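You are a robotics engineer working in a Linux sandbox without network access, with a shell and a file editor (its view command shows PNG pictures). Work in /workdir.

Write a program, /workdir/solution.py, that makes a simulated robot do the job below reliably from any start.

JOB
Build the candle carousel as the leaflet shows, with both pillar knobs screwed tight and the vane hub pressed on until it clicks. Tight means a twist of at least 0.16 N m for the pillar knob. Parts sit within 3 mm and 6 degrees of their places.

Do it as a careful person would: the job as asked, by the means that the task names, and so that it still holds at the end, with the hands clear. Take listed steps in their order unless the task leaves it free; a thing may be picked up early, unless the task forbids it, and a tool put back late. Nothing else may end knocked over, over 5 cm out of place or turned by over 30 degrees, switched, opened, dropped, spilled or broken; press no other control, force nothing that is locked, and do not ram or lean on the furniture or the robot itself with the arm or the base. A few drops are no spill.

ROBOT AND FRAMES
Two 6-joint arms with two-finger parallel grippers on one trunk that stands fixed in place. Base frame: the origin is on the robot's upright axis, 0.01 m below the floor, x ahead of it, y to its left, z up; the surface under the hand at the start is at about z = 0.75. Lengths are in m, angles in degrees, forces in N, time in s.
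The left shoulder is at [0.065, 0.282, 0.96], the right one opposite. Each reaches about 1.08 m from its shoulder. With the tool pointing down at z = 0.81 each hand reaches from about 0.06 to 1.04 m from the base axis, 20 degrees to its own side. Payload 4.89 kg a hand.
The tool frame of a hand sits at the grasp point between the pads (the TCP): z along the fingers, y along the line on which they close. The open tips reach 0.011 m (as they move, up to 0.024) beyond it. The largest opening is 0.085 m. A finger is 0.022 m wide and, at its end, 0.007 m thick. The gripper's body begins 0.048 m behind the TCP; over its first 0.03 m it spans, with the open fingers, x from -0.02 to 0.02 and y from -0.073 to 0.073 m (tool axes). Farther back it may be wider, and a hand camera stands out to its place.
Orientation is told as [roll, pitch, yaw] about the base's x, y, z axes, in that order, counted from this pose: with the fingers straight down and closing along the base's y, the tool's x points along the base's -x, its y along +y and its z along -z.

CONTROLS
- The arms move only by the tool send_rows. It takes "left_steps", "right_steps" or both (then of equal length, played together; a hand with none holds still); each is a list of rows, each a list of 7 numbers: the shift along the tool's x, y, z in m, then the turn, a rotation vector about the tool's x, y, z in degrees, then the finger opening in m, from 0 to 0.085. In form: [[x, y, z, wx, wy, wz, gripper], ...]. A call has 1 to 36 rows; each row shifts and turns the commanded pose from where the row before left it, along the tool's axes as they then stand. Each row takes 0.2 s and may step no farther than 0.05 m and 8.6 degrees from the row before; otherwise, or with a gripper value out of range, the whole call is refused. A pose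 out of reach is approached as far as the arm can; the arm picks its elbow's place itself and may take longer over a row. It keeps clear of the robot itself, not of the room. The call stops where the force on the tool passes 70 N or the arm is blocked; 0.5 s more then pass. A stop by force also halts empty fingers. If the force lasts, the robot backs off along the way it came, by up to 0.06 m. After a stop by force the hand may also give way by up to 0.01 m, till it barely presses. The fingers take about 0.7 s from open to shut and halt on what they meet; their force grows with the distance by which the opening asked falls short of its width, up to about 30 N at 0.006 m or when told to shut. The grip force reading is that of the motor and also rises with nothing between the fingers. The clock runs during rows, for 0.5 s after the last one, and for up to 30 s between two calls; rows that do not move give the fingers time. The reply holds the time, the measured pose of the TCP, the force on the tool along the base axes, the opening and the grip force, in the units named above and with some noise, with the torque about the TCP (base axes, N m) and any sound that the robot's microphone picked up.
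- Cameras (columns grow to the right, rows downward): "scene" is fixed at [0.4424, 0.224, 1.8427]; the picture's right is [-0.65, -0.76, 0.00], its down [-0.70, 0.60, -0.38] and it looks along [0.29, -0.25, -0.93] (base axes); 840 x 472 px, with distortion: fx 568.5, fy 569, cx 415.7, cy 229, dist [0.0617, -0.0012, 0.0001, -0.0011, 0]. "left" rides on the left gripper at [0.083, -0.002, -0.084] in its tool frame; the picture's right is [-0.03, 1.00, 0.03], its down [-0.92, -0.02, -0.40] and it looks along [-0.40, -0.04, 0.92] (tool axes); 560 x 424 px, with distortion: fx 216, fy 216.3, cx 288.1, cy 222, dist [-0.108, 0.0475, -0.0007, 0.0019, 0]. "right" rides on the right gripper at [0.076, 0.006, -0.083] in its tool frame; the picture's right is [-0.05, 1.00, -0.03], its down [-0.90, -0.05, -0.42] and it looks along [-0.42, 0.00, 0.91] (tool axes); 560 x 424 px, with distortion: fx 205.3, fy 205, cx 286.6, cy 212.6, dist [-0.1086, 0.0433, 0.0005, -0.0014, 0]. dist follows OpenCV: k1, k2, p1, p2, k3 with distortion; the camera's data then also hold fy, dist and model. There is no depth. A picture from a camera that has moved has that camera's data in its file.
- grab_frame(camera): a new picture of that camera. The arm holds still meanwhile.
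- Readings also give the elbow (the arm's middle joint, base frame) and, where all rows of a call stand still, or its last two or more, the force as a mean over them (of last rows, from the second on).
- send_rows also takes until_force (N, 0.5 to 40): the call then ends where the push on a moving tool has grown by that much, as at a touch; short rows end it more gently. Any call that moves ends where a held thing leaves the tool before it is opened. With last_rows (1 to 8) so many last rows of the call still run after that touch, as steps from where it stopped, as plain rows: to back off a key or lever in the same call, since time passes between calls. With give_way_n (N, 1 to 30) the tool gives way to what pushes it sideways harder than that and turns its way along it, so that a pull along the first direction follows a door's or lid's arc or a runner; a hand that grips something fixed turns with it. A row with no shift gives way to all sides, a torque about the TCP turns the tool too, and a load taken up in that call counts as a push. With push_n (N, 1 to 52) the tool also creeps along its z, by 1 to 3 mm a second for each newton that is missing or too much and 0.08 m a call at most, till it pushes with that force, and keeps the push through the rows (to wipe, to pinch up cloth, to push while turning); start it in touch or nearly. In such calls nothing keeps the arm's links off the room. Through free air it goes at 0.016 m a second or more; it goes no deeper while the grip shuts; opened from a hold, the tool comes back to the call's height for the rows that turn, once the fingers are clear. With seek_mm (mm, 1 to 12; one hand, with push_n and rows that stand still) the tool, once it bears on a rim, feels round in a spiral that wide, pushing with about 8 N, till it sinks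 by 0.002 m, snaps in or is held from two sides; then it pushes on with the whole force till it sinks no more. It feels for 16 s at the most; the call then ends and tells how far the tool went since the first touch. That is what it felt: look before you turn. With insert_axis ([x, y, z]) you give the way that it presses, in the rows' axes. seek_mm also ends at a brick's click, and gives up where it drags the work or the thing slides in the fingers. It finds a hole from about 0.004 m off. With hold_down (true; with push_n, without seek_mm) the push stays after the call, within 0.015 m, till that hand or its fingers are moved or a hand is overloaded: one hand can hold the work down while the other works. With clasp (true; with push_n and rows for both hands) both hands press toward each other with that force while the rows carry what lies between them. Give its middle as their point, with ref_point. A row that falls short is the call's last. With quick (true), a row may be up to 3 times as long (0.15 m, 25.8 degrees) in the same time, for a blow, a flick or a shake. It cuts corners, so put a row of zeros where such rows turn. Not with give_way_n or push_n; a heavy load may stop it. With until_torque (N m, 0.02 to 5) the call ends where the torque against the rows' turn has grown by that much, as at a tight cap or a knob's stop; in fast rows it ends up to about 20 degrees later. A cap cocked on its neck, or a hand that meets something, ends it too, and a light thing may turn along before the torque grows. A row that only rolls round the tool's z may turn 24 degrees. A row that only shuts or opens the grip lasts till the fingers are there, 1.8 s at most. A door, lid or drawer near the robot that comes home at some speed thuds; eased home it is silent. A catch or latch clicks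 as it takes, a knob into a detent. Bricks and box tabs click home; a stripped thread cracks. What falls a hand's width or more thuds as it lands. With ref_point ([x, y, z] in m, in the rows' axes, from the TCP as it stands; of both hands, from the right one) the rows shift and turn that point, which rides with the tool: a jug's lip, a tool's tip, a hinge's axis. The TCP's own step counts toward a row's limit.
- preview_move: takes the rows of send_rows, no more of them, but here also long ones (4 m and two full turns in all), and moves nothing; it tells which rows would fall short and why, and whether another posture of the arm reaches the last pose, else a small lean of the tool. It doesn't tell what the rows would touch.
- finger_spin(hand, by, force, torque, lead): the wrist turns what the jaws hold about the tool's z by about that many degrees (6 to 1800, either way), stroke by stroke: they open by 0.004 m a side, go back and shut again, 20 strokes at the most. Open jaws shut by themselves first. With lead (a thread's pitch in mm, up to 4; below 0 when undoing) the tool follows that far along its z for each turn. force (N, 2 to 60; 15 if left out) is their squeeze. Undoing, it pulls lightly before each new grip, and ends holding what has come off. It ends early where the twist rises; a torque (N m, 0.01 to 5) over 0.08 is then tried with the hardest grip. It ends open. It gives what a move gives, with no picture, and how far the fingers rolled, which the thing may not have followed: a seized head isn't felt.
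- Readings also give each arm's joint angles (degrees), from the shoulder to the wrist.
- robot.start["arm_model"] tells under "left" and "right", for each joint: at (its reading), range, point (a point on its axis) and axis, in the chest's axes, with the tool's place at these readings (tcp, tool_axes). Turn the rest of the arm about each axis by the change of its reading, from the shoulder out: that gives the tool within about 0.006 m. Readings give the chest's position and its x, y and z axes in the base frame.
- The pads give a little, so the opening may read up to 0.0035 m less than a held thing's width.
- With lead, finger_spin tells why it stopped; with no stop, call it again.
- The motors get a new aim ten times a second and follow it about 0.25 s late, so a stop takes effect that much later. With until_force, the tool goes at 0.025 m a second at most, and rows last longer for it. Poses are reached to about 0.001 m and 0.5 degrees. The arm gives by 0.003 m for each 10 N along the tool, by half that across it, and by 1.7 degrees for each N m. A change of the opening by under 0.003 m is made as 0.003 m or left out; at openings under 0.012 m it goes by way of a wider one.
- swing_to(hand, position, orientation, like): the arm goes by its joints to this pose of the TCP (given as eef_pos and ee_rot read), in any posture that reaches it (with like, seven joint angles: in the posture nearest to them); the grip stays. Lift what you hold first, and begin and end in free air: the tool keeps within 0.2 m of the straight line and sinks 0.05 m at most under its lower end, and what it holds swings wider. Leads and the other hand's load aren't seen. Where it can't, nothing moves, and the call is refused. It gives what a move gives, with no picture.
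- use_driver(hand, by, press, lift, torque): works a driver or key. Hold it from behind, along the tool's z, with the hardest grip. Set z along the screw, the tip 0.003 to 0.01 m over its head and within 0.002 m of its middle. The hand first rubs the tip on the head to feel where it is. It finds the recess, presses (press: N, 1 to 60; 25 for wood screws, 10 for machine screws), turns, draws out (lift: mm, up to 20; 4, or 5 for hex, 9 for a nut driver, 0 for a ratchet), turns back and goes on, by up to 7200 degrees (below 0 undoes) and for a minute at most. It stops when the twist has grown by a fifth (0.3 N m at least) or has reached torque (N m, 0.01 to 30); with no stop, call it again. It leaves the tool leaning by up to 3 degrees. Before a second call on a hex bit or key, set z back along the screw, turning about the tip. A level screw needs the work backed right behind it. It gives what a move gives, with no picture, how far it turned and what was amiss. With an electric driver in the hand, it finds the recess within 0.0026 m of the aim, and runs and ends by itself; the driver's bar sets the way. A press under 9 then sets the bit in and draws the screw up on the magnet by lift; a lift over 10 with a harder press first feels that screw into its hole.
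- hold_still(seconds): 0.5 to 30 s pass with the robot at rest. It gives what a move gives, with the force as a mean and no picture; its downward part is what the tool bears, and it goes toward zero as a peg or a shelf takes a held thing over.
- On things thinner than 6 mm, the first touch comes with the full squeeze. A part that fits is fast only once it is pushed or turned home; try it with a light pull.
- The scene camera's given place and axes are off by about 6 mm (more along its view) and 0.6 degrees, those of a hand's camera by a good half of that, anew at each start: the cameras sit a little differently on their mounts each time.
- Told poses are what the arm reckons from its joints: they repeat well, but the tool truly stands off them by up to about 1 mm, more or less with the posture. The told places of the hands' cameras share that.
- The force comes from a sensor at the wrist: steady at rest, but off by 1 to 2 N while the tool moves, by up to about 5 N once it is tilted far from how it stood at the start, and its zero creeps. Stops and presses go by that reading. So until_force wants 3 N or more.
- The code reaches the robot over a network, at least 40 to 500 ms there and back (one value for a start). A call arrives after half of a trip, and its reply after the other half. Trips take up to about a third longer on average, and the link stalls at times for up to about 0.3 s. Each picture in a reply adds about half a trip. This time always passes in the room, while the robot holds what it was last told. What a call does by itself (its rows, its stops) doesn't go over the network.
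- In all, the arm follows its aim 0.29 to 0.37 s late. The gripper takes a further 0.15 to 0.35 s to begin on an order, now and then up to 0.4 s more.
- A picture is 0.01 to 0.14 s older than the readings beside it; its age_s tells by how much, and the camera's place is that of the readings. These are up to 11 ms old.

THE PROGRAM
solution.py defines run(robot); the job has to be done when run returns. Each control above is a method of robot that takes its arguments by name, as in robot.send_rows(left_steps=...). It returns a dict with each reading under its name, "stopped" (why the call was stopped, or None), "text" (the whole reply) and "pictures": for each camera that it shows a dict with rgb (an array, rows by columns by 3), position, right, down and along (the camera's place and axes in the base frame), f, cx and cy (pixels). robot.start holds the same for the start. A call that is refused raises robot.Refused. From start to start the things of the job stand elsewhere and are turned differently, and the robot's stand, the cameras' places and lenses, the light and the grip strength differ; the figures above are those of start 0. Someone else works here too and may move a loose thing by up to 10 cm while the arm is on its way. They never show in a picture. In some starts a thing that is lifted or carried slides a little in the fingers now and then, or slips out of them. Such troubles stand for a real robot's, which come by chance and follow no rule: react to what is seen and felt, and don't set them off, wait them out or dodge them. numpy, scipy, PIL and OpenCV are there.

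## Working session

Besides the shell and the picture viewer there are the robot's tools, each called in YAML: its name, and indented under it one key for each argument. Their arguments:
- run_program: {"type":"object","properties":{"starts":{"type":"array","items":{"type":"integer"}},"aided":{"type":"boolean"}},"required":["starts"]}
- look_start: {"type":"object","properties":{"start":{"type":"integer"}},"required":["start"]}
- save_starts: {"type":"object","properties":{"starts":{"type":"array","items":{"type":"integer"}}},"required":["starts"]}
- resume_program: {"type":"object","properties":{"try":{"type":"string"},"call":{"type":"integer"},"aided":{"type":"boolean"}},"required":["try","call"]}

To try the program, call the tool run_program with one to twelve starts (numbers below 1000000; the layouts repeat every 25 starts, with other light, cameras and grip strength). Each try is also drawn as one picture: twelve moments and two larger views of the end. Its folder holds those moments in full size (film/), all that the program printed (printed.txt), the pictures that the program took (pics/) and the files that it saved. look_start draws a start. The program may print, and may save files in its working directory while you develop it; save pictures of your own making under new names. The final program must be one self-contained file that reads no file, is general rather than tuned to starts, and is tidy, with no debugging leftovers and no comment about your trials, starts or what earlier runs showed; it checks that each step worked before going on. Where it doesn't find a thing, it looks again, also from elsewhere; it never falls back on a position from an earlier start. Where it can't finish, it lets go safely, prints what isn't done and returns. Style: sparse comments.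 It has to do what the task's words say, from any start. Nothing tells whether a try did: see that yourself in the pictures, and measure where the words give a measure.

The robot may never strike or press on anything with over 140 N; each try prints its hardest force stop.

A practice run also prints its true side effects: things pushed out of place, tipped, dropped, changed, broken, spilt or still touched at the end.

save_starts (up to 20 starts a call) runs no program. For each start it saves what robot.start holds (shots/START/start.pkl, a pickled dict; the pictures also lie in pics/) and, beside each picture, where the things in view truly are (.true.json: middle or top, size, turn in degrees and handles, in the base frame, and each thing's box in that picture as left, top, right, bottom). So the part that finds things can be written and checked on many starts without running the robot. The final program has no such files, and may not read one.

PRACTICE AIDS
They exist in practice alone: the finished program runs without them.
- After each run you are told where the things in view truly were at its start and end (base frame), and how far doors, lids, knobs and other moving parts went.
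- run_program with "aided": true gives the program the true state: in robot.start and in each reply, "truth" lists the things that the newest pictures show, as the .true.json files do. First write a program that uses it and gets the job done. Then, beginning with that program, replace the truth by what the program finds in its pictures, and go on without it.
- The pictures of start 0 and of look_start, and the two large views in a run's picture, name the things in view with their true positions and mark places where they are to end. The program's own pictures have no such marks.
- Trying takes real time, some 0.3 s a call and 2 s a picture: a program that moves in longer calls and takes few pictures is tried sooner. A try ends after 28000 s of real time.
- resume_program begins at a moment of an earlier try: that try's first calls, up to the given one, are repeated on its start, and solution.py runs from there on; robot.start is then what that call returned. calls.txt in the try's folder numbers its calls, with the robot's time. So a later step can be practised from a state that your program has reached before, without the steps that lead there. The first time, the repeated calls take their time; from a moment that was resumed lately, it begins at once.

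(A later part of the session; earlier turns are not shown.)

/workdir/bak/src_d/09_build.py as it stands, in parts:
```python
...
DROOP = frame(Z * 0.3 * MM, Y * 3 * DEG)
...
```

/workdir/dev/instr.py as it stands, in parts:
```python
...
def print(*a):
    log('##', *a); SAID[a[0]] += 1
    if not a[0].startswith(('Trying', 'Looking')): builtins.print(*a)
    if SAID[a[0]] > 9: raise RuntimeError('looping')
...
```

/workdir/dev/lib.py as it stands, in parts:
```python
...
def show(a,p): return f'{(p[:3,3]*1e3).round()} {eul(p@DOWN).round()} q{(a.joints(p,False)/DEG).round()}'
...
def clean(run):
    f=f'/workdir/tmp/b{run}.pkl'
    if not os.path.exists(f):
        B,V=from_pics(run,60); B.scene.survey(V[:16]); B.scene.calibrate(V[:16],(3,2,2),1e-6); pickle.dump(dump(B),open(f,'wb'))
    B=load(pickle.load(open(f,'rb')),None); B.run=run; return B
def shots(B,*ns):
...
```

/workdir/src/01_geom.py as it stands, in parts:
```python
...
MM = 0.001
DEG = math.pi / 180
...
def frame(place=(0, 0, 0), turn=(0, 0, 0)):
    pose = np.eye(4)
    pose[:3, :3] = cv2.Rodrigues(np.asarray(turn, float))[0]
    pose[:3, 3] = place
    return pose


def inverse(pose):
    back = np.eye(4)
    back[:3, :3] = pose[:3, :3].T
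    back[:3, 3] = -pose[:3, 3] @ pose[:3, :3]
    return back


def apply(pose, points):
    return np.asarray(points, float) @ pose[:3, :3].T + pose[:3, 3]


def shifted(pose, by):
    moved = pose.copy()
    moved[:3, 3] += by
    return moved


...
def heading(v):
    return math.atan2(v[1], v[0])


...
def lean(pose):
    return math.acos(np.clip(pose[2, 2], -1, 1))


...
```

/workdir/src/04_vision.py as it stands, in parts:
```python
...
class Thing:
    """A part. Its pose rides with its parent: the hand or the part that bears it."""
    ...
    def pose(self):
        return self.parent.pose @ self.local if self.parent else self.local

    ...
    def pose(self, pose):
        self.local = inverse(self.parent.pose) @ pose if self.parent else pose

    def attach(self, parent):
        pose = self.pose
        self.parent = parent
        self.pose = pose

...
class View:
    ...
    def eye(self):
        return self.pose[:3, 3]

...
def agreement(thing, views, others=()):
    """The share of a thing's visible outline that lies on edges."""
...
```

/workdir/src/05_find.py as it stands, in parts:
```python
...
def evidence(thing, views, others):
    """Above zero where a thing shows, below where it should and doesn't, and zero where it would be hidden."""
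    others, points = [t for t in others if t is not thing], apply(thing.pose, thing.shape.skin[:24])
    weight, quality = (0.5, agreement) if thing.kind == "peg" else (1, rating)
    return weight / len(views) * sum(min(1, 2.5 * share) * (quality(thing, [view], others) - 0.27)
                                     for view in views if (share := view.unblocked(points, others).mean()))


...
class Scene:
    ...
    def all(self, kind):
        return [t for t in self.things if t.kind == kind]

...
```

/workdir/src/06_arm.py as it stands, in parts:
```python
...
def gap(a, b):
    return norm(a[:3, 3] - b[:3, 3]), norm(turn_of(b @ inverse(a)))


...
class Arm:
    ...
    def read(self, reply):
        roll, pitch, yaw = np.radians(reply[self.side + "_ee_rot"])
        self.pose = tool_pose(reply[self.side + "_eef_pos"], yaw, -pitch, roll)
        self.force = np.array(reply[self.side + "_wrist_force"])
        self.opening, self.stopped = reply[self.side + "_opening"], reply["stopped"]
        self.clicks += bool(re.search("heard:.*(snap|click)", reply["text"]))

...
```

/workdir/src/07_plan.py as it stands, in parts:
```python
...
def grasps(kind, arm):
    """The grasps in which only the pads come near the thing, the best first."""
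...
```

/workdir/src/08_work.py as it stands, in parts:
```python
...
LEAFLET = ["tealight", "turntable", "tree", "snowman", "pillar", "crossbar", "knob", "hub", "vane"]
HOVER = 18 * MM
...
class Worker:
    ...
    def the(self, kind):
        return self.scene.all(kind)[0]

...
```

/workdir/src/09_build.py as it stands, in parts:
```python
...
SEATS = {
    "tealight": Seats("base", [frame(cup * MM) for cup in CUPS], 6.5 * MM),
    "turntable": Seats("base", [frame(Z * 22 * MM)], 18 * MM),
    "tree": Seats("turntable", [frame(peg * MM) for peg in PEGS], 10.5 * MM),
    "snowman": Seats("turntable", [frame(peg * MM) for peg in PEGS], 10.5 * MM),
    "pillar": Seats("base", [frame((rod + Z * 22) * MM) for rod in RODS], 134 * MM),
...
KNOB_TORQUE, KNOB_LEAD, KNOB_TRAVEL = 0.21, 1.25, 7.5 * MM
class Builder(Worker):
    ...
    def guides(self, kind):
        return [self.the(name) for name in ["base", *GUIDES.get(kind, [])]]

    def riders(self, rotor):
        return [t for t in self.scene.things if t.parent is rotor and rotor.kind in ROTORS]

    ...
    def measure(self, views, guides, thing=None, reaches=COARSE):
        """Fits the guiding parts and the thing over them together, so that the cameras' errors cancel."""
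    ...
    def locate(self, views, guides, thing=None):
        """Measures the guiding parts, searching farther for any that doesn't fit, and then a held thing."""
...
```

View /workdir/tmp/a.png

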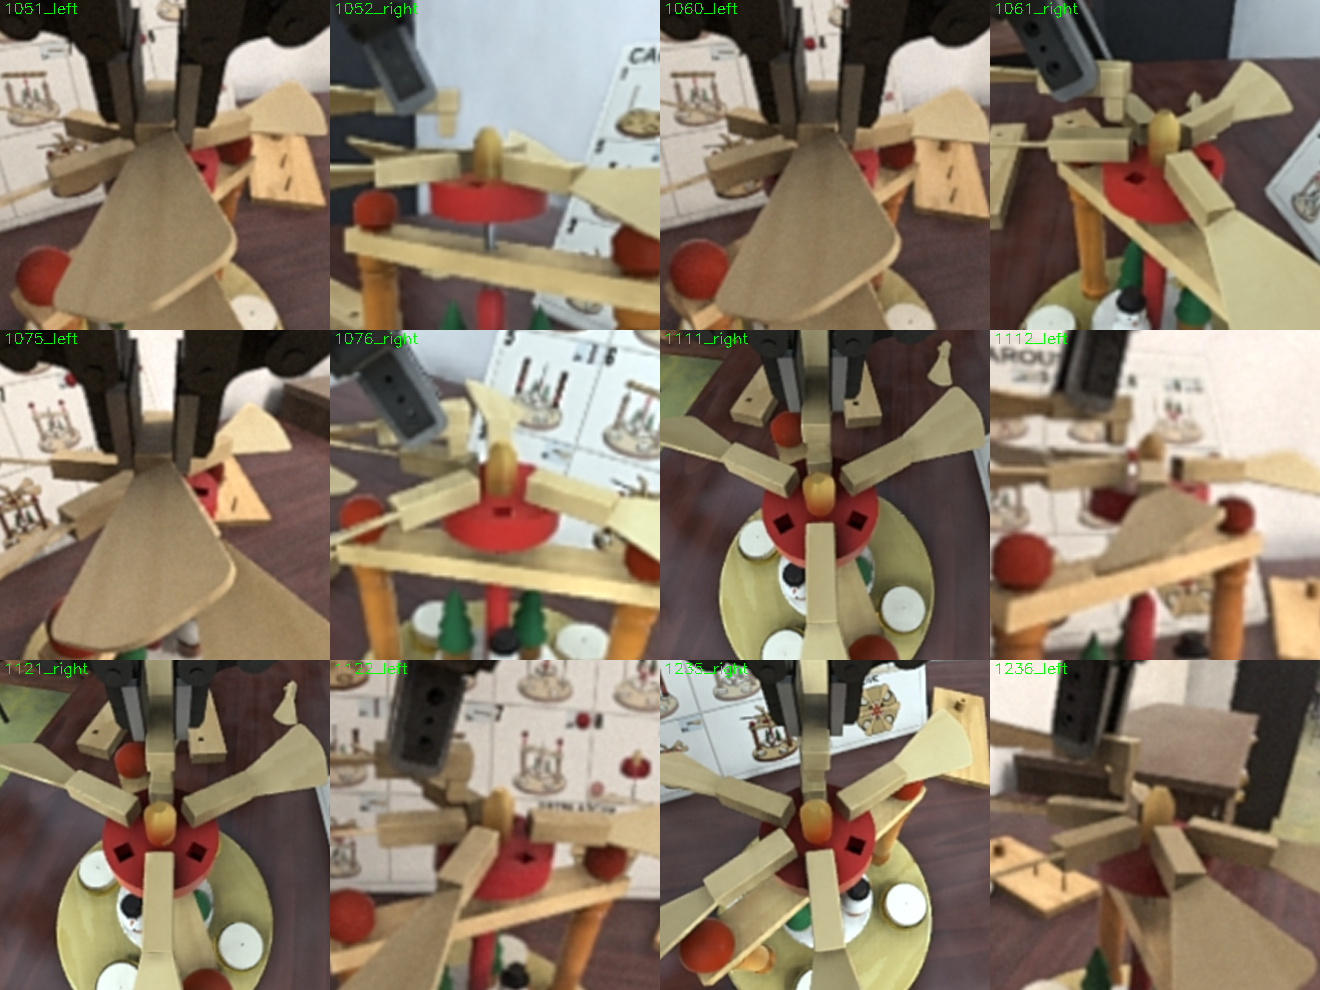

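```bash
cd /workdir && grep -n "^def evidence" -A16 src/*.py | cut -d- -f3-; grep -n "^def agreement" -A14 src/*.py | cut -d- -f3-; sed -n 471,483p src/09_build.py; cat > tmp/q5.py <<'E'
exec(open('/workdir/dev/lib.py').read())
def setup(run,at,yaw,slots):
    B=clean(run); S=B.scene; b=B.the('base'); b.pose=frame((*at,S.height),Z*yaw*DEG)
    for kind in LEAFLET:
        seats=[SEATS[kind].poses[k]@DROOP for k in slots] if kind=='vane' else SEATS[kind].poses[2*(kind=='snowman'):]
        for t,s in zip(S.all(kind),seats):
            be=B.the(SEATS[kind].bearer); t.pose=be.pose@s@(frame(-Z*KNOB_TRAVEL) if kind=='knob' else np.eye(4)); t.attach(be)
    S.things=[t for t in S.things if t.parent or t is b]
    return B
if __name__=='__main__':
  for ns,slots in (((1033,),(0,2,4)),((1051,1052),(0,2,4)),((1060,1061),(0,2,4)),((1068,1069),(0,2,4)),((1075,1076),(0,2,4)),((1083,1084),(0,2,4)),((1111,1112),(0,2,4)),((1121,1122),(0,2,4)),((1131,1132),(0,2,4)),((1214,),(0,1,2,4)),((1235,1236),(0,1,2,4)),((1244,1245),(0,1,2,4))):
    B=setup('074_start522',(.871,-.183),115,slots); hub=B.the('hub')
    V=shots(B,*ns); arm=V[0].mount; arm.opening=.012 if len(ns)>1 else .038; V=shots(B,*ns)
    G=B.guides('vane'); B.measure(V,G[:1]); h0=hub.local
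    def ev(a):
        hub.local=h0@frame(turn=Z*a*DEG); return sum(evidence(r,V,B.scene.things) for r in B.riders(hub))
    a=max(range(0,120 if len(slots)==3 else 360,2),key=ev); ev(a); sc=B.measure(V,G)
    print(ns,np.round(sc,2),'riders',sorted(round(heading(r.pose[:3,0])/DEG)%360 for r in B.riders(hub)),'tilt %.1f'%(lean(hub.pose)/DEG),arm.side,show(arm,arm.pose),'pad at %.0f'%(heading(apply(arm.pose,Z*.02)-hub.place)/DEG%360),flush=True)
E
time python3 tmp/q5.py
```

```text
src/05_find.py:143:def evidence(thing, views, others):
    """Above zero where a thing shows, below where it should and doesn't, and zero where it would be hidden."""
    others, points = [t for t in others if t is not thing], apply(thing.pose, thing.shape.skin[:24])
    weight, quality = (0.5, agreement) if thing.kind == "peg" else (1, rating)
    return weight / len(views) * sum(min(1, 2.5 * share) * (quality(thing, [view], others) - 0.27)
                                     for view in views if (share := view.unblocked(points, others).mean()))


def resting(kind, roll=0, pitch=0):
    pose = frame(turn=Y * pitch * DEG) @ frame(turn=X * roll * DEG)
    return shifted(pose, -Z * apply(pose, SHAPES[kind].points)[:, 2].min())


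def freedom(across=0, up=0, tilt=0, turn=0):
    return np.array([across * MM, across * MM, up * MM, tilt * DEG, tilt * DEG, turn * DEG])


src/04_vision.py:214:def agreement(thing, views, others=()):
    """The share of a thing's visible outline that lies on edges."""
    scores = []
    for view in views:
        outline = Outline(thing, view, others)
        if len(outline.points) > 3:
            slack = 0.7 + 0.3 * MM * view.focal[0] / norm(view.eye - thing.middle)
            outline.search(2)
            scores += list(outline.strength * np.exp(-(outline.misses() / slack) ** 2))
    return sum(scores) / (len(scores) + 5)
        for attempt in range(4):
            over(entry + 5 * MM, aside)
            self.locate([self.look(camera) for camera in cameras], guides, thing)
            over(entry + 3 * MM, polar(1.2 * MM * (attempt > 1), attempt * math.pi + arm.misses * 1.6))
            arm.shift(-Z * min(left() + 2.5 * MM * (not end), 0.024), 1.5 * MM, until_force=4.5)
            stalls = int(left() > entry - end - 1.5 * MM)
            while left() > (slack if stalls else 1.2 * MM) and stalls < 3:
                before = left()
                if stalls != 1:
                    far = left() > 0.02
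                    arm.shift(-Z * (left() - 0.01 if far else left() + 2.5 * MM), (4 if far else 1.5) * MM,
                              until_force=7, give_way_n=2)
                elif SEATS[thing.kind].bearer == "base" and not end and (attempt or left() < entry - 4 * MM):
(1033,) [0.75 0.69] riders [38, 158, 278] tilt 0.2 right [ 872. -183.  983.] [  0.  -0. -24.] q[ 7. 54. 34. 88. 90. 31.] pad at 309
(1051, 1052) [0.79 0.46] riders [38, 158, 278] tilt 0.9 left [ 834. -162.  971.] [ -1. -25. -27.] q[ 29.  62.  31. 118.  90.   2.] pad at 152
(1060, 1061) [0.8  0.49] riders [38, 158, 278] tilt 0.6 left [ 831. -163.  970.] [ -2. -27. -24.] q[ 29.  60.  35. 122.  90.   4.] pad at 155
(1068, 1069) [0.8  0.37] riders [38, 158, 278] tilt 0.7 left [ 833. -162.  969.] [ -6. -26. -23.] q[ 28.  60.  34. 121.  87.   5.] pad at 154
(1075, 1076) [0.78 0.44] riders [38, 158, 278] tilt 0.6 left [ 840. -151.  969.] [ -1. -27. -42.] q[ 26.  60.  36. 121.  82. -14.] pad at 135
(1083, 1084) [0.69 0.34] riders [38, 158, 278] tilt 0.3 left [ 851. -143.  967.] [ -2. -28. -60.] q[ 23.  63.  29. 114.  72. -34.] pad at 118
(1111, 1112) [0.74 0.72] riders [38, 158, 278] tilt 0.3 right [ 867. -148.  972.] [  0. -12.  98.] q[  6.  54.  36.  89.  79. -91.] pad at 98
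(1121, 1122) [0.77 0.72] riders [38, 158, 278] tilt 0.3 right [ 867. -149.  973.] [ -1. -13. 100.] q[  6.  53.  38.  91.  77. -94.] pad at 99
(1131, 1132) [0.69 0.6 ] riders [38, 158, 278] tilt 0.4 right [ 903. -195.  972.] [ -0. -13. -22.] q[  8.  51.  45. 107.  97.  30.] pad at 338
(1214,) [0.68 0.72] riders [50, 170, 290, 350] tilt 0.5 right [ 872. -183.  984.] [-0. -0. 86.] q[  7.  54.  35.  89.  90. -79.] pad at 29
(1235, 1236) [0.75 0.76] riders [50, 110, 170, 290] tilt 0.3 right [ 906. -192.  973.] [ -0. -12. -15.] q[  8.  52.  43. 106.  95.  22.] pad at 344
(1244, 1245) [0.74 0.72] riders [51, 111, 171, 291] tilt 0.2 right [ 908. -188.  973.] [ -1. -12. -10.] q[  8.  53.  41. 105.  94.  17.] pad at 351
real	0m49.043s
user	0m48.249s
sys	0m0.580s
```

```bash
cd /workdir && python3 - <<'E'
import glob
P=sorted(int(f.split('/')[-1].split('_')[0]) for f in glob.glob('runs/074_start522/pics/*.json'))
C=[l.split() for l in open('runs/074_start522/calls.txt')]
G=[i for i,c in enumerate(C) if c[3]=='grab_frame']; P=P[len(P)-len(G):]; name=dict(zip(G,P))
for lo,hi in((1020,1138),(1208,1254),(1259,1294)):
    a,b=G[P.index(lo)],G[P.index(hi)]
    print(' '.join((f'[{name[i]}]' if i in name else '%.1f'%(float(C[i][1])-float(C[i-1][1]))) for i in range(a,b+1)),'\n')
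E
cat > tmp/q6.py <<'E'
__name__='x'; exec(open('/workdir/tmp/q5.py').read())
for ns,slots,a0,held in (((1033,),(0,2,4),(38,20,56,8,68,98,92,80),None),((1051,1052),(0,2,4),(92,),152),((1060,1061),(0,2,4),(95,),155),((1068,1069),(0,2,4),(95,),155),((1111,1112),(0,2,4),(38,),98),((1121,1122),(0,2,4),(38,),99),((1235,1236),(0,1,2,4),(45,),345),((1244,1245),(0,1,2,4),(50,),350)):
  for a in a0:
    B=setup('074_start522',(.871,-.183),115,slots); hub=B.the('hub'); hub.local=hub.local@frame(turn=Z*(a-115)*DEG)
    V=shots(B,*ns); arm=V[0].mount; arm.opening=.012 if held else .038; V=shots(B,*ns); t=None
    if held:
        P=shifted(frame(hub.place,Z*held*DEG)@SEATS['vane'].poses[0],Z*(11.5*MM+HOVER)); h=inverse(P)@arm.pose
        g=min((g for g in grasps('vane',arm) if g.final),key=lambda g:gap(g.hold,h)[0]/MM+gap(g.hold,h)[1]/DEG)
        t=Thing('vane',arm.pose@inverse(g.hold)); t.attach(arm); B.scene.things.append(t); arm.held,arm.grasp,arm.hold=t,g,g.hold
    o=B.orient; log=[]; B.orient=lambda r,v:(log.append(round(heading(hub.pose[:3,0])/DEG)),log.append(o(r,v)),log[-1])[2]
    B.locate(V,B.guides('vane'),t)
    print(ns,a,'fitted,orient',log,'->',round(heading(hub.pose[:3,0])/DEG),'agree %.2f'%agreement(hub,V,B.scene.things),t and eul(t.pose),flush=True)
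E
time python3 tmp/q6.py
```

```text
[1020] 7.2 2.3 1.8 7.1 1.2 [1026] 2.5 1.9 3.3 2.2 1.4 [1033] 4.3 3.5 [1036] 1.2 2.5 [1039] 1.2 1.7 1.0 1.9 1.6 3.4 2.2 3.1 1.1 2.5 3.2 [1051] [1052] 3.1 1.2 3.3 1.1 1.1 1.1 4.2 [1060] [1061] 12.5 1.2 1.1 1.1 1.0 5.7 [1068] [1069] 10.9 1.0 1.6 1.1 6.6 [1075] [1076] 2.6 1.1 1.4 1.1 5.5 [1083] [1084] 2.6 13.6 3.3 2.0 1.9 2.5 3.2 1.4 2.1 [1094] 7.0 1.9 3.3 [1098] 1.2 2.4 [1101] 1.2 1.7 1.8 1.6 2.3 2.6 1.0 2.4 4.9 [1111] [1112] 2.9 1.3 4.6 1.2 1.1 1.2 6.3 2.0 [1121] [1122] 2.2 1.4 4.1 1.2 2.6 6.0 4.6 2.3 [1131] [1132] 2.9 1.0 1.1 1.1 [1137] [1138] 

[1208] 2.5 1.8 5.0 2.3 1.3 [1214] 3.0 3.2 1.8 [1218] 1.2 2.5 [1221] 1.2 1.7 1.1 1.0 1.1 1.6 1.7 2.1 3.1 1.1 2.4 5.1 1.8 [1235] [1236] 2.8 1.3 1.1 1.2 1.2 1.5 1.6 [1244] [1245] 2.2 14.1 2.7 2.0 3.1 1.7 2.0 [1254] 

[1259] 2.5 1.8 3.9 2.5 1.2 [1265] 3.3 2.7 1.8 [1269] 1.4 2.4 [1272] 1.2 1.7 1.0 1.1 1.1 1.6 1.6 4.5 2.1 2.7 1.0 1.3 6.3 2.4 [1287] [1288] 2.8 1.1 1.1 1.1 [1293] [1294] 

(1033,) 38 fitted,orient [38, 0] -> 38 agree 0.69 None
(1033,) 20 fitted,orient [39, 0] -> 38 agree 0.70 None
(1033,) 56 fitted,orient [39, 0] -> 38 agree 0.69 None
(1033,) 8 fitted,orient [39, 0] -> 38 agree 0.70 None
(1033,) 68 fitted,orient [39, 0] -> 38 agree 0.69 None
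(1033,) 98 fitted,orient [92, 0] -> 92 agree 0.52 None
(1033,) 92 fitted,orient [107, -60] -> 47 agree 0.61 None
(1033,) 80 fitted,orient [39, 0] -> 38 agree 0.69 None
(1051, 1052) 92 fitted,orient [69, 0] -> 69 agree 0.55 [  0.5  -1.9 152.2]
(1060, 1061) 95 fitted,orient [95, 0] -> 95 agree 0.50 [  2.3  -0.1 154.4]
(1068, 1069) 95 fitted,orient [74, 0] -> 74 agree 0.45 [  4.7  -1.  154.4]
(1111, 1112) 38 fitted,orient [38, 0] -> 38 agree 0.73 [ 0.7  1.1 96.8]
(1121, 1122) 38 fitted,orient [38, 0] -> 38 agree 0.73 [ -1.   -0.2 100.3]
(1235, 1236) 45 fitted,orient [50, 0] -> 50 agree 0.77 [  0.5  -0.4 -15.3]
(1244, 1245) 50 fitted,orient [51, 0] -> 51 agree 0.72 [ -0.7   2.8 -10. ]
real	0m15.242s
user	0m15.151s
sys	0m0.056s
```

```bash
cd /workdir; grep -n "^def \|^class \|    def \|^[A-Z_, ]* = " src/04*.py src/05*.py | cut -c1-150; sed -n '/^class View/,/^class Outline/p' src/04*.py; sed -n '/^def rating/,/^def evidence/p' src/05*.py; grep -n '"hub"\|"peg"\|"vane"\|RED' src/03*.py | cut -c1-200; for r in runs/0[456]*; do n=$(ls $r/ov 2>/dev/null | grep -c m_vane); [ $n -gt 0 ] && [ -d $r/v ] && echo -n "${r#runs/}:$n:$(ls $r/v | wc -l) "; done
```

```text
src/04_vision.py:5:class Thing:
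src/04_vision.py:8:    def __init__(self, kind, pose):
src/04_vision.py:17:    def pose(self):
src/04_vision.py:21:    def pose(self, pose):
src/04_vision.py:24:    def attach(self, parent):
src/04_vision.py:29:    def rides(self, other):
src/04_vision.py:33:    def place(self):
src/04_vision.py:37:    def middle(self):
src/04_vision.py:41:class View:
src/04_vision.py:44:    MIX = np.float32([[0.30, 0.55, 0.15], [0.9, -0.9, 0.0], [0.3, 0.3, -0.6]])
src/04_vision.py:46:    def __init__(self, picture, mount, blockers=(), balls=np.zeros((0, 4))):
src/04_vision.py:57:    def pose(self):
src/04_vision.py:61:    def eye(self):
src/04_vision.py:64:    def project(self, points):
src/04_vision.py:74:    def rays(self, pixels):
src/04_vision.py:79:    def contains(self, pixels, border=6):
src/04_vision.py:82:    def unblocked(self, points, others=()):
src/04_vision.py:87:    def open_field(self):
src/04_vision.py:92:    def colours(self, pixels=None):
src/04_vision.py:108:def in_sight(eye, points, solids, balls):
src/04_vision.py:121:def ramp(values, zero, one):
src/04_vision.py:125:def sample(image, pixels):
src/04_vision.py:129:class Outline:
src/04_vision.py:132:    def __init__(self, thing, view, others):
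src/04_vision.py:140:    def pixels(self):
src/04_vision.py:143:    def search(self, reach):
src/04_vision.py:160:    def misses(self):
src/04_vision.py:164:def solve(pairs, update, sigmas, others=(), reaches=(6, 4, 3, 2, 2), focus=None):
src/04_vision.py:176:        def misses(at):
src/04_vision.py:199:def refine(thing, views, sigmas, others=(), axes=None, **options):
src/04_vision.py:205:    def update(x):
src/04_vision.py:214:def agreement(thing, views, others=()):
src/05_find.py:5:def balance(mount, views, height):
src/05_find.py:15:class Chart:
src/05_find.py:18:    CELL, LAYER = 3 * MM, 5 * MM
src/05_find.py:20:    def __init__(self, views, low, high, known=()):
src/05_find.py:37:    def layer(self, z, colour):
src/05_find.py:54:    def score(self, shape, pose):
src/05_find.py:60:    def proposals(self, shape, rest, period, count):
src/05_find.py:98:def best_views(thing, views, count):
src/05_find.py:110:def sweep(thing, views, changes, others=()):
src/05_find.py:118:def spins(period, step):
src/05_find.py:122:def slides(reach, way=Y):
src/05_find.py:126:def likeness(thing, views, others=()):
src/05_find.py:139:def rating(thing, views, others=()):
src/05_find.py:143:def evidence(thing, views, others):
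src/05_find.py:151:def resting(kind, roll=0, pitch=0):
src/05_find.py:156:def freedom(across=0, up=0, tilt=0, turn=0):
src/05_find.py:160:KIT = {"base": 1, "leaflet": 1, "turntable": 1, "pillar": 2, "rack": 2, "stand": 1, "crossbar": 1,
src/05_find.py:162:PERIOD = {"leaflet": 360, "stand": 180, "rack": 180, "crossbar": 180, "vane": 360}
src/05_find.py:163:SWEEPS = {"base": spins(180, 2.5), "turntable": spins(120, 5), "hub": spins(60, 7.5),
src/05_find.py:165:TOPS = {"base": 22 * MM, "stand": 12 * MM, "rack": 20 * MM}
src/05_find.py:167:LYING = {"vane": [resting("vane", *way) for way in ((-35.5, 8.5), (-76, -5.5), (-108, -8.5), (167, 0), (130, 0))],
src/05_find.py:170:FALLEN = {"vane": [(roll, 0) for roll in range(0, 360, 30)], "tree": [(0, 84), (0, 99)],
src/05_find.py:174:DROOP = frame(Z * 0.4 * MM, Y * 3 * DEG)
src/05_find.py:175:TALL = "turntable", "pillar"
src/05_find.py:176:SURE = {"vane": 0.62, "leaflet": 0.6}
src/05_find.py:177:COARSE, FINE = (8, 6, 4, 3, 2, 2), (3, 2, 2)
src/05_find.py:178:TABLE = (0.42, -0.9), (1.25, 0.85)
src/05_find.py:181:class Scene:
src/05_find.py:184:    def __init__(self, height=0.745, things=()):
src/05_find.py:187:    def all(self, kind):
src/05_find.py:190:    def ground(self, place):
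src/05_find.py:195:    def slots(self):
src/05_find.py:198:    def buried(self, pose):
src/05_find.py:204:    def clashes(self, thing, others):
src/05_find.py:209:    def guesses(self, kind, chart, count, fallen):
src/05_find.py:230:    def judge(self, thing, views, fallen, tumbled):
src/05_find.py:258:    def search(self, kind, count, views, region=TABLE, hints=(), enough=None):
src/05_find.py:286:    def calibrate(self, views, reaches, doubt=0.01):
src/05_find.py:293:        def update(x):
src/05_find.py:304:    def survey(self, views):
src/05_find.py:318:    def complete(self, views):
class View:
    """A picture with its camera. `mount.fix` corrects the camera's told pose."""

    MIX = np.float32([[0.30, 0.55, 0.15], [0.9, -0.9, 0.0], [0.3, 0.3, -0.6]])

    def __init__(self, picture, mount, blockers=(), balls=np.zeros((0, 4))):
        self.rgb, self.mount, self.blockers, self.balls = picture["rgb"], mount, list(blockers), balls
        self.told = frame(picture["position"])
        self.told[:3, :3] = np.column_stack([picture[k] for k in ("right", "down", "along")])
        self.focal = np.array([picture["f"], picture.get("fy", picture["f"])])
        self.centre = np.array([picture["cx"], picture["cy"]])
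        self.dist = np.array(picture.get("dist", np.zeros(5)), float)
        self.size = np.array(self.rgb.shape[1::-1])
        self.image = cv2.GaussianBlur(np.float32(self.rgb) @ self.MIX.T, (0, 0), 0.5)

    @property
    def pose(self):
        return self.told @ self.mount.fix

    @property
    def eye(self):
        return self.pose[:3, 3]

    def project(self, points):
        q = apply(inverse(self.pose), points)
        depth = np.maximum(q[..., 2], np.hypot(q[..., 0], q[..., 1]) / 4 + 1e-9)
        x, y = q[..., 0] / depth, q[..., 1] / depth
        k1, k2, p1, p2, k3 = self.dist
        rr = np.minimum(x * x + y * y, 5.0)
        scale = 1 + rr * (k1 + rr * (k2 + rr * k3))
        return np.stack([x * scale + 2 * p1 * x * y + p2 * (rr + 2 * x * x),
                         y * scale + 2 * p2 * x * y + p1 * (rr + 2 * y * y)], -1) * self.focal + self.centre

    def rays(self, pixels):
        flat = (np.reshape(pixels, (-1, 1, 2)) - self.centre) / self.focal
        flat = cv2.undistortPointsIter(flat, np.eye(3), self.dist, None, None, (3, 30, 1e-7))[:, 0]
        return unit(np.column_stack([flat, np.ones(len(flat))]) @ self.pose[:3, :3].T)

    def contains(self, pixels, border=6):
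        return ((pixels > border) & (pixels < self.size - border)).all(-1)

    def unblocked(self, points, others=()):
        solids = self.blockers + [(t.shape, t.pose) for t in others]
        return self.contains(self.project(points)) & in_sight(self.eye, points, solids, self.balls)

    def open_field(self):
        grid = np.stack(np.meshgrid(*(np.arange(3.5, n, 8) for n in self.size)), -1)
        free = self.unblocked(self.eye + 0.3 * self.rays(grid)).reshape(grid.shape[:2])
        return cv2.resize(cv2.erode(np.float32(free), None), tuple(self.size))

    def colours(self, pixels=None):
        """How much these pixels, or all, look like wood, white, red, green and brown."""
        rgb = cv2.blur(self.rgb, (3, 3)) if pixels is None else sample(self.rgb, pixels[None])
        r, g, b = cv2.split((np.float32(rgb) + 2) / np.float32(self.mount.white))
        table = np.float32(self.mount.table / self.mount.white)
        red, yellow = np.log(r / g), np.log(g / b)
        light = ramp(g, table[1] + 0.08, table[1] + 0.20)
        return cv2.merge([
            light * np.maximum(ramp(red + yellow, 0.16, 0.28), 0.8 * np.float32(rgb[..., :2].max(-1) > 248))
            * ramp(red, 0.40, 0.30),
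            light * ramp(red + yellow, 0.30, 0.18),
            ramp(red, 0.55, 0.78) * ramp(r, 0.2, 0.3),
            ramp(red, -0.1, -0.3) * ramp(yellow, 0.0, 0.18),
            ramp(red, 0.22, 0.32) * ramp(red, 0.78, 0.62) * ramp(yellow, 0.1, 0.22) * ramp(r / table[0], 1.0, 1.4)])


def in_sight(eye, points, solids, balls):
    rays, to = unit(points - eye), balls[:, :3] - eye
    along = np.clip(rays @ to.T, 0, norm(points - eye, axis=-1, keepdims=True))
    free = ((to * to).sum(1) - 2 * along * (rays @ to.T) + along ** 2 > balls[:, 3] ** 2).all(-1)
    for shape, pose in solids:
        to = apply(pose, shape.middle) - eye
        near = free & (to @ to - (rays @ to) ** 2 < (shape.radius + 3 * MM) ** 2)
        if near.any():
            back = inverse(pose)
            free[near] = ~shape.hides(apply(back, eye), apply(back, points[near]), 1.2 * MM)
    return free


def ramp(values, zero, one):
    return np.minimum(np.maximum((values - float(zero)) / float(one - zero), 0), 1)


def sample(image, pixels):
    return cv2.remap(image, np.float32(pixels), None, cv2.INTER_LINEAR, borderMode=cv2.BORDER_REPLICATE)


class Outline:
def rating(thing, views, others=()):
    return agreement(thing, views, others) * min(1, 0.3 + likeness(thing, views, others))


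def evidence(thing, views, others):
3:WOOD, WHITE, RED, GREEN, BROWN, BLACK, BRASS, STEEL = range(8)
19:        [(WHITE, lathe((42, 23), (42, 29), sides=48)), (RED, lathe((6.4, 29), (6.9, 80), (6.6, 104))),
23:    "peg": Shape([(BRASS, lathe(*PEG, sides=12))]),
38:    "knob": Shape([(RED, lathe((8.8, 0), (12.6, 5.5), (12.7, 11), (11.5, 16), (8.6, 19.5), (3.5, 22)))]),
39:    "hub": Shape(
40:        [(RED, lathe((29.2, 0), (29.2, 14.7), sides=36)), (BRASS, lathe((7, 14.7), (7, 32.7), (3, 39)))],
42:    "vane": Shape(
044_start109:19:222 044_start111:24:241 044_start113:24:209 044_start115:19:200 044_start119:20:222 045_start113:19:191 045_start117:21:207 045_start120:19:256 045_start122:19:237 046_start120:4:25 049_start130:19:220 049_start131:19:198 049_start133:19:195 049_start145:19:190 049_start146:19:222 049_start149:19:190 051_start202:19:199 051_start207:19:207 051_start211:19:193 051_start212:63:304 051_start215:19:194 051_start218:19:222 053_start228:9:175 053_start229:9:165 053_start230:3:151 053_start231:6:156 053_start237:15:193 054_start233:19:102 055_start238:19:204 055_start239:19:194 055_start241:20:194 055_start244:19:228 055_start245:19:205 056_start242:19:195 056_start246:19:238 056_start247:20:209 056_start248:19:194 056_start249:19:192 056_start250:19:207 
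```

```bash
cd /workdir && cat src/*.py | cmp - solution.py && echo same && wc -l solution.py && ls src && grep -n "def orient" -A70 src/09*.py | head -140
```

```text
same
2212 solution.py
01_geom.py
02_shapes.py
03_parts.py
04_vision.py
05_find.py
06_arm.py
07_plan.py
08_work.py
09_build.py
343:    def orient(self, rotor, views):
344-        """A rotor may roll on by itself, which only its pegs and riders show. Returns how far it has."""
345-        things, fitted, riders = self.scene.things, rotor.local, self.riders(rotor)
346-        period, step, doubt, *_ = ROTORS[rotor.kind]
347-        pegs = [Thing("peg", seat) for seat in self.free_seats("tree") if rotor.kind == "turntable"]
348-        for peg in pegs:
349-            peg.attach(rotor)
350-        trials = []
351-        for angle in [angle for angle in range(-180, 180, step) if riders or abs(angle) <= period / 2]:
352-            rotor.local = fitted @ frame(turn=Z * angle * DEG)
353-            fit = sum(evidence(rider, views, things) for rider in riders)
354-            fit += sum(evidence(peg, views, [t for t in things if t is not rotor]) for peg in pegs)
355-            trials.append((doubt * bool(angle) + abs(angle) / 1500 - fit, angle, rotor.local))
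356-        _, angle, rotor.local = cheapest(trials)
357-        return angle
358-
359-    def find_in_fingers(self, views, thing):
360-        """Tries the ways in which a held thing may have slid. The farther, the better it has to fit."""
361-        arm, usual, trials = thing.parent, IN_FINGERS[thing.kind], []
362-        arm.settle()
363-        pad = arm.pads()
364-        origins = inverse(pad) @ thing.local, inverse(arm.hold @ pad)
365-
366-        def fit(origin, x=0, z=0, turn=0, play=usual, reaches=FINE):
367-            thing.local = pad @ frame((x * MM, 0, z * MM), Y * turn * DEG) @ origin
368-            score = refine(thing, views, play, self.scene.things, arm.pose @ pad, reaches=reaches)
369-            slips = [inverse(pad) @ thing.local @ inverse(other) for other in origins]
370-            slip = min(norm([*slip[:3, 3], *turn_of(slip)] / usual) + 0.5 * k for k, slip in enumerate(slips))
371-            if play is usual or score > 0.55 and arm.pinches(thing):
372-                trials.append((0.08 * math.log(1 + slip / 2.5) - score, thing.local))
373-
374-        fit(origins[1])
375-        fit(origins[0], reaches=COARSE)
376-        for slide in itertools.product([0], (0, 3, 6), (0, -4, 4)):
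377-            fit(origins[0], *slide)
378-        for slide in itertools.product((0, -6, 6, -12, 12), (0, 8, 16, 24, -8), (0, -10, 10, -24, 24, -44, 44)):
379-            if cheapest(trials)[0] > -0.55:
380-                fit(origins[0], *slide, FAR_SLIDE, COARSE)
381-        thing.local = cheapest(trials)[1]
382-
383-    def mount(self, arm, goal):
384-        thing, kind = arm.held, arm.held.kind
385-        bearer, entry, guides = self.the(SEATS[kind].bearer), SEATS[kind].entry, self.guides(kind)
386-        seat, pose = inverse(bearer.pose) @ goal, goal @ inverse(thing.local)
387-        hover, then = shifted(pose, Z * (entry + HOVER)), [pose, backed(pose)]
388-        aside = pose[:3, 1] * math.copysign(0.035, pose[:3, 1] @ (arm.root - pose[:3, 3]))
389-        then += {"crossbar": [shifted(hover, aside)], "knob": [pose @ spin for spin in spins(360, 30)]}.get(kind, [])
390-        self.shunned.append(pose)
391-        arm.misses, arm.clicks = arm.misses + 1, 0
392-        self.travel(arm, hover, then)
393-        cameras = self.watch(arm, goal[:3, 3] + Z * entry, then)
394-
395-        def target():
396-            return bearer.pose @ seat
397-
398-        def spindle():
399-            return shifted(target(), (apply(guides[1].pose, SPINDLE_TIP) - target()[:3, 3]) * (1, 1, 0))
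400-
401-        try:
402-            self.locate([self.look(camera) for camera in cameras], guides, thing)
403-            if kind == "crossbar":
404-                self.engage(cameras, guides, spindle, entry, 30 * MM, aside)
405-                turntable, entry = guides.pop(), 22.5 * MM
406-                turntable.local = frame(turntable.local[:3, 3], Z * heading(turntable.local[:3, 0]))
407-            self.engage(cameras, guides, target, entry)
408-        except Trouble:
409-            if arm.held:
410-                arm.shift(Z * max(0, hover[2, 3] - arm.aim[2, 3]), 0.006)
411-            raise
412-        if kind == "hub":
413-            self.press_home(arm)
```

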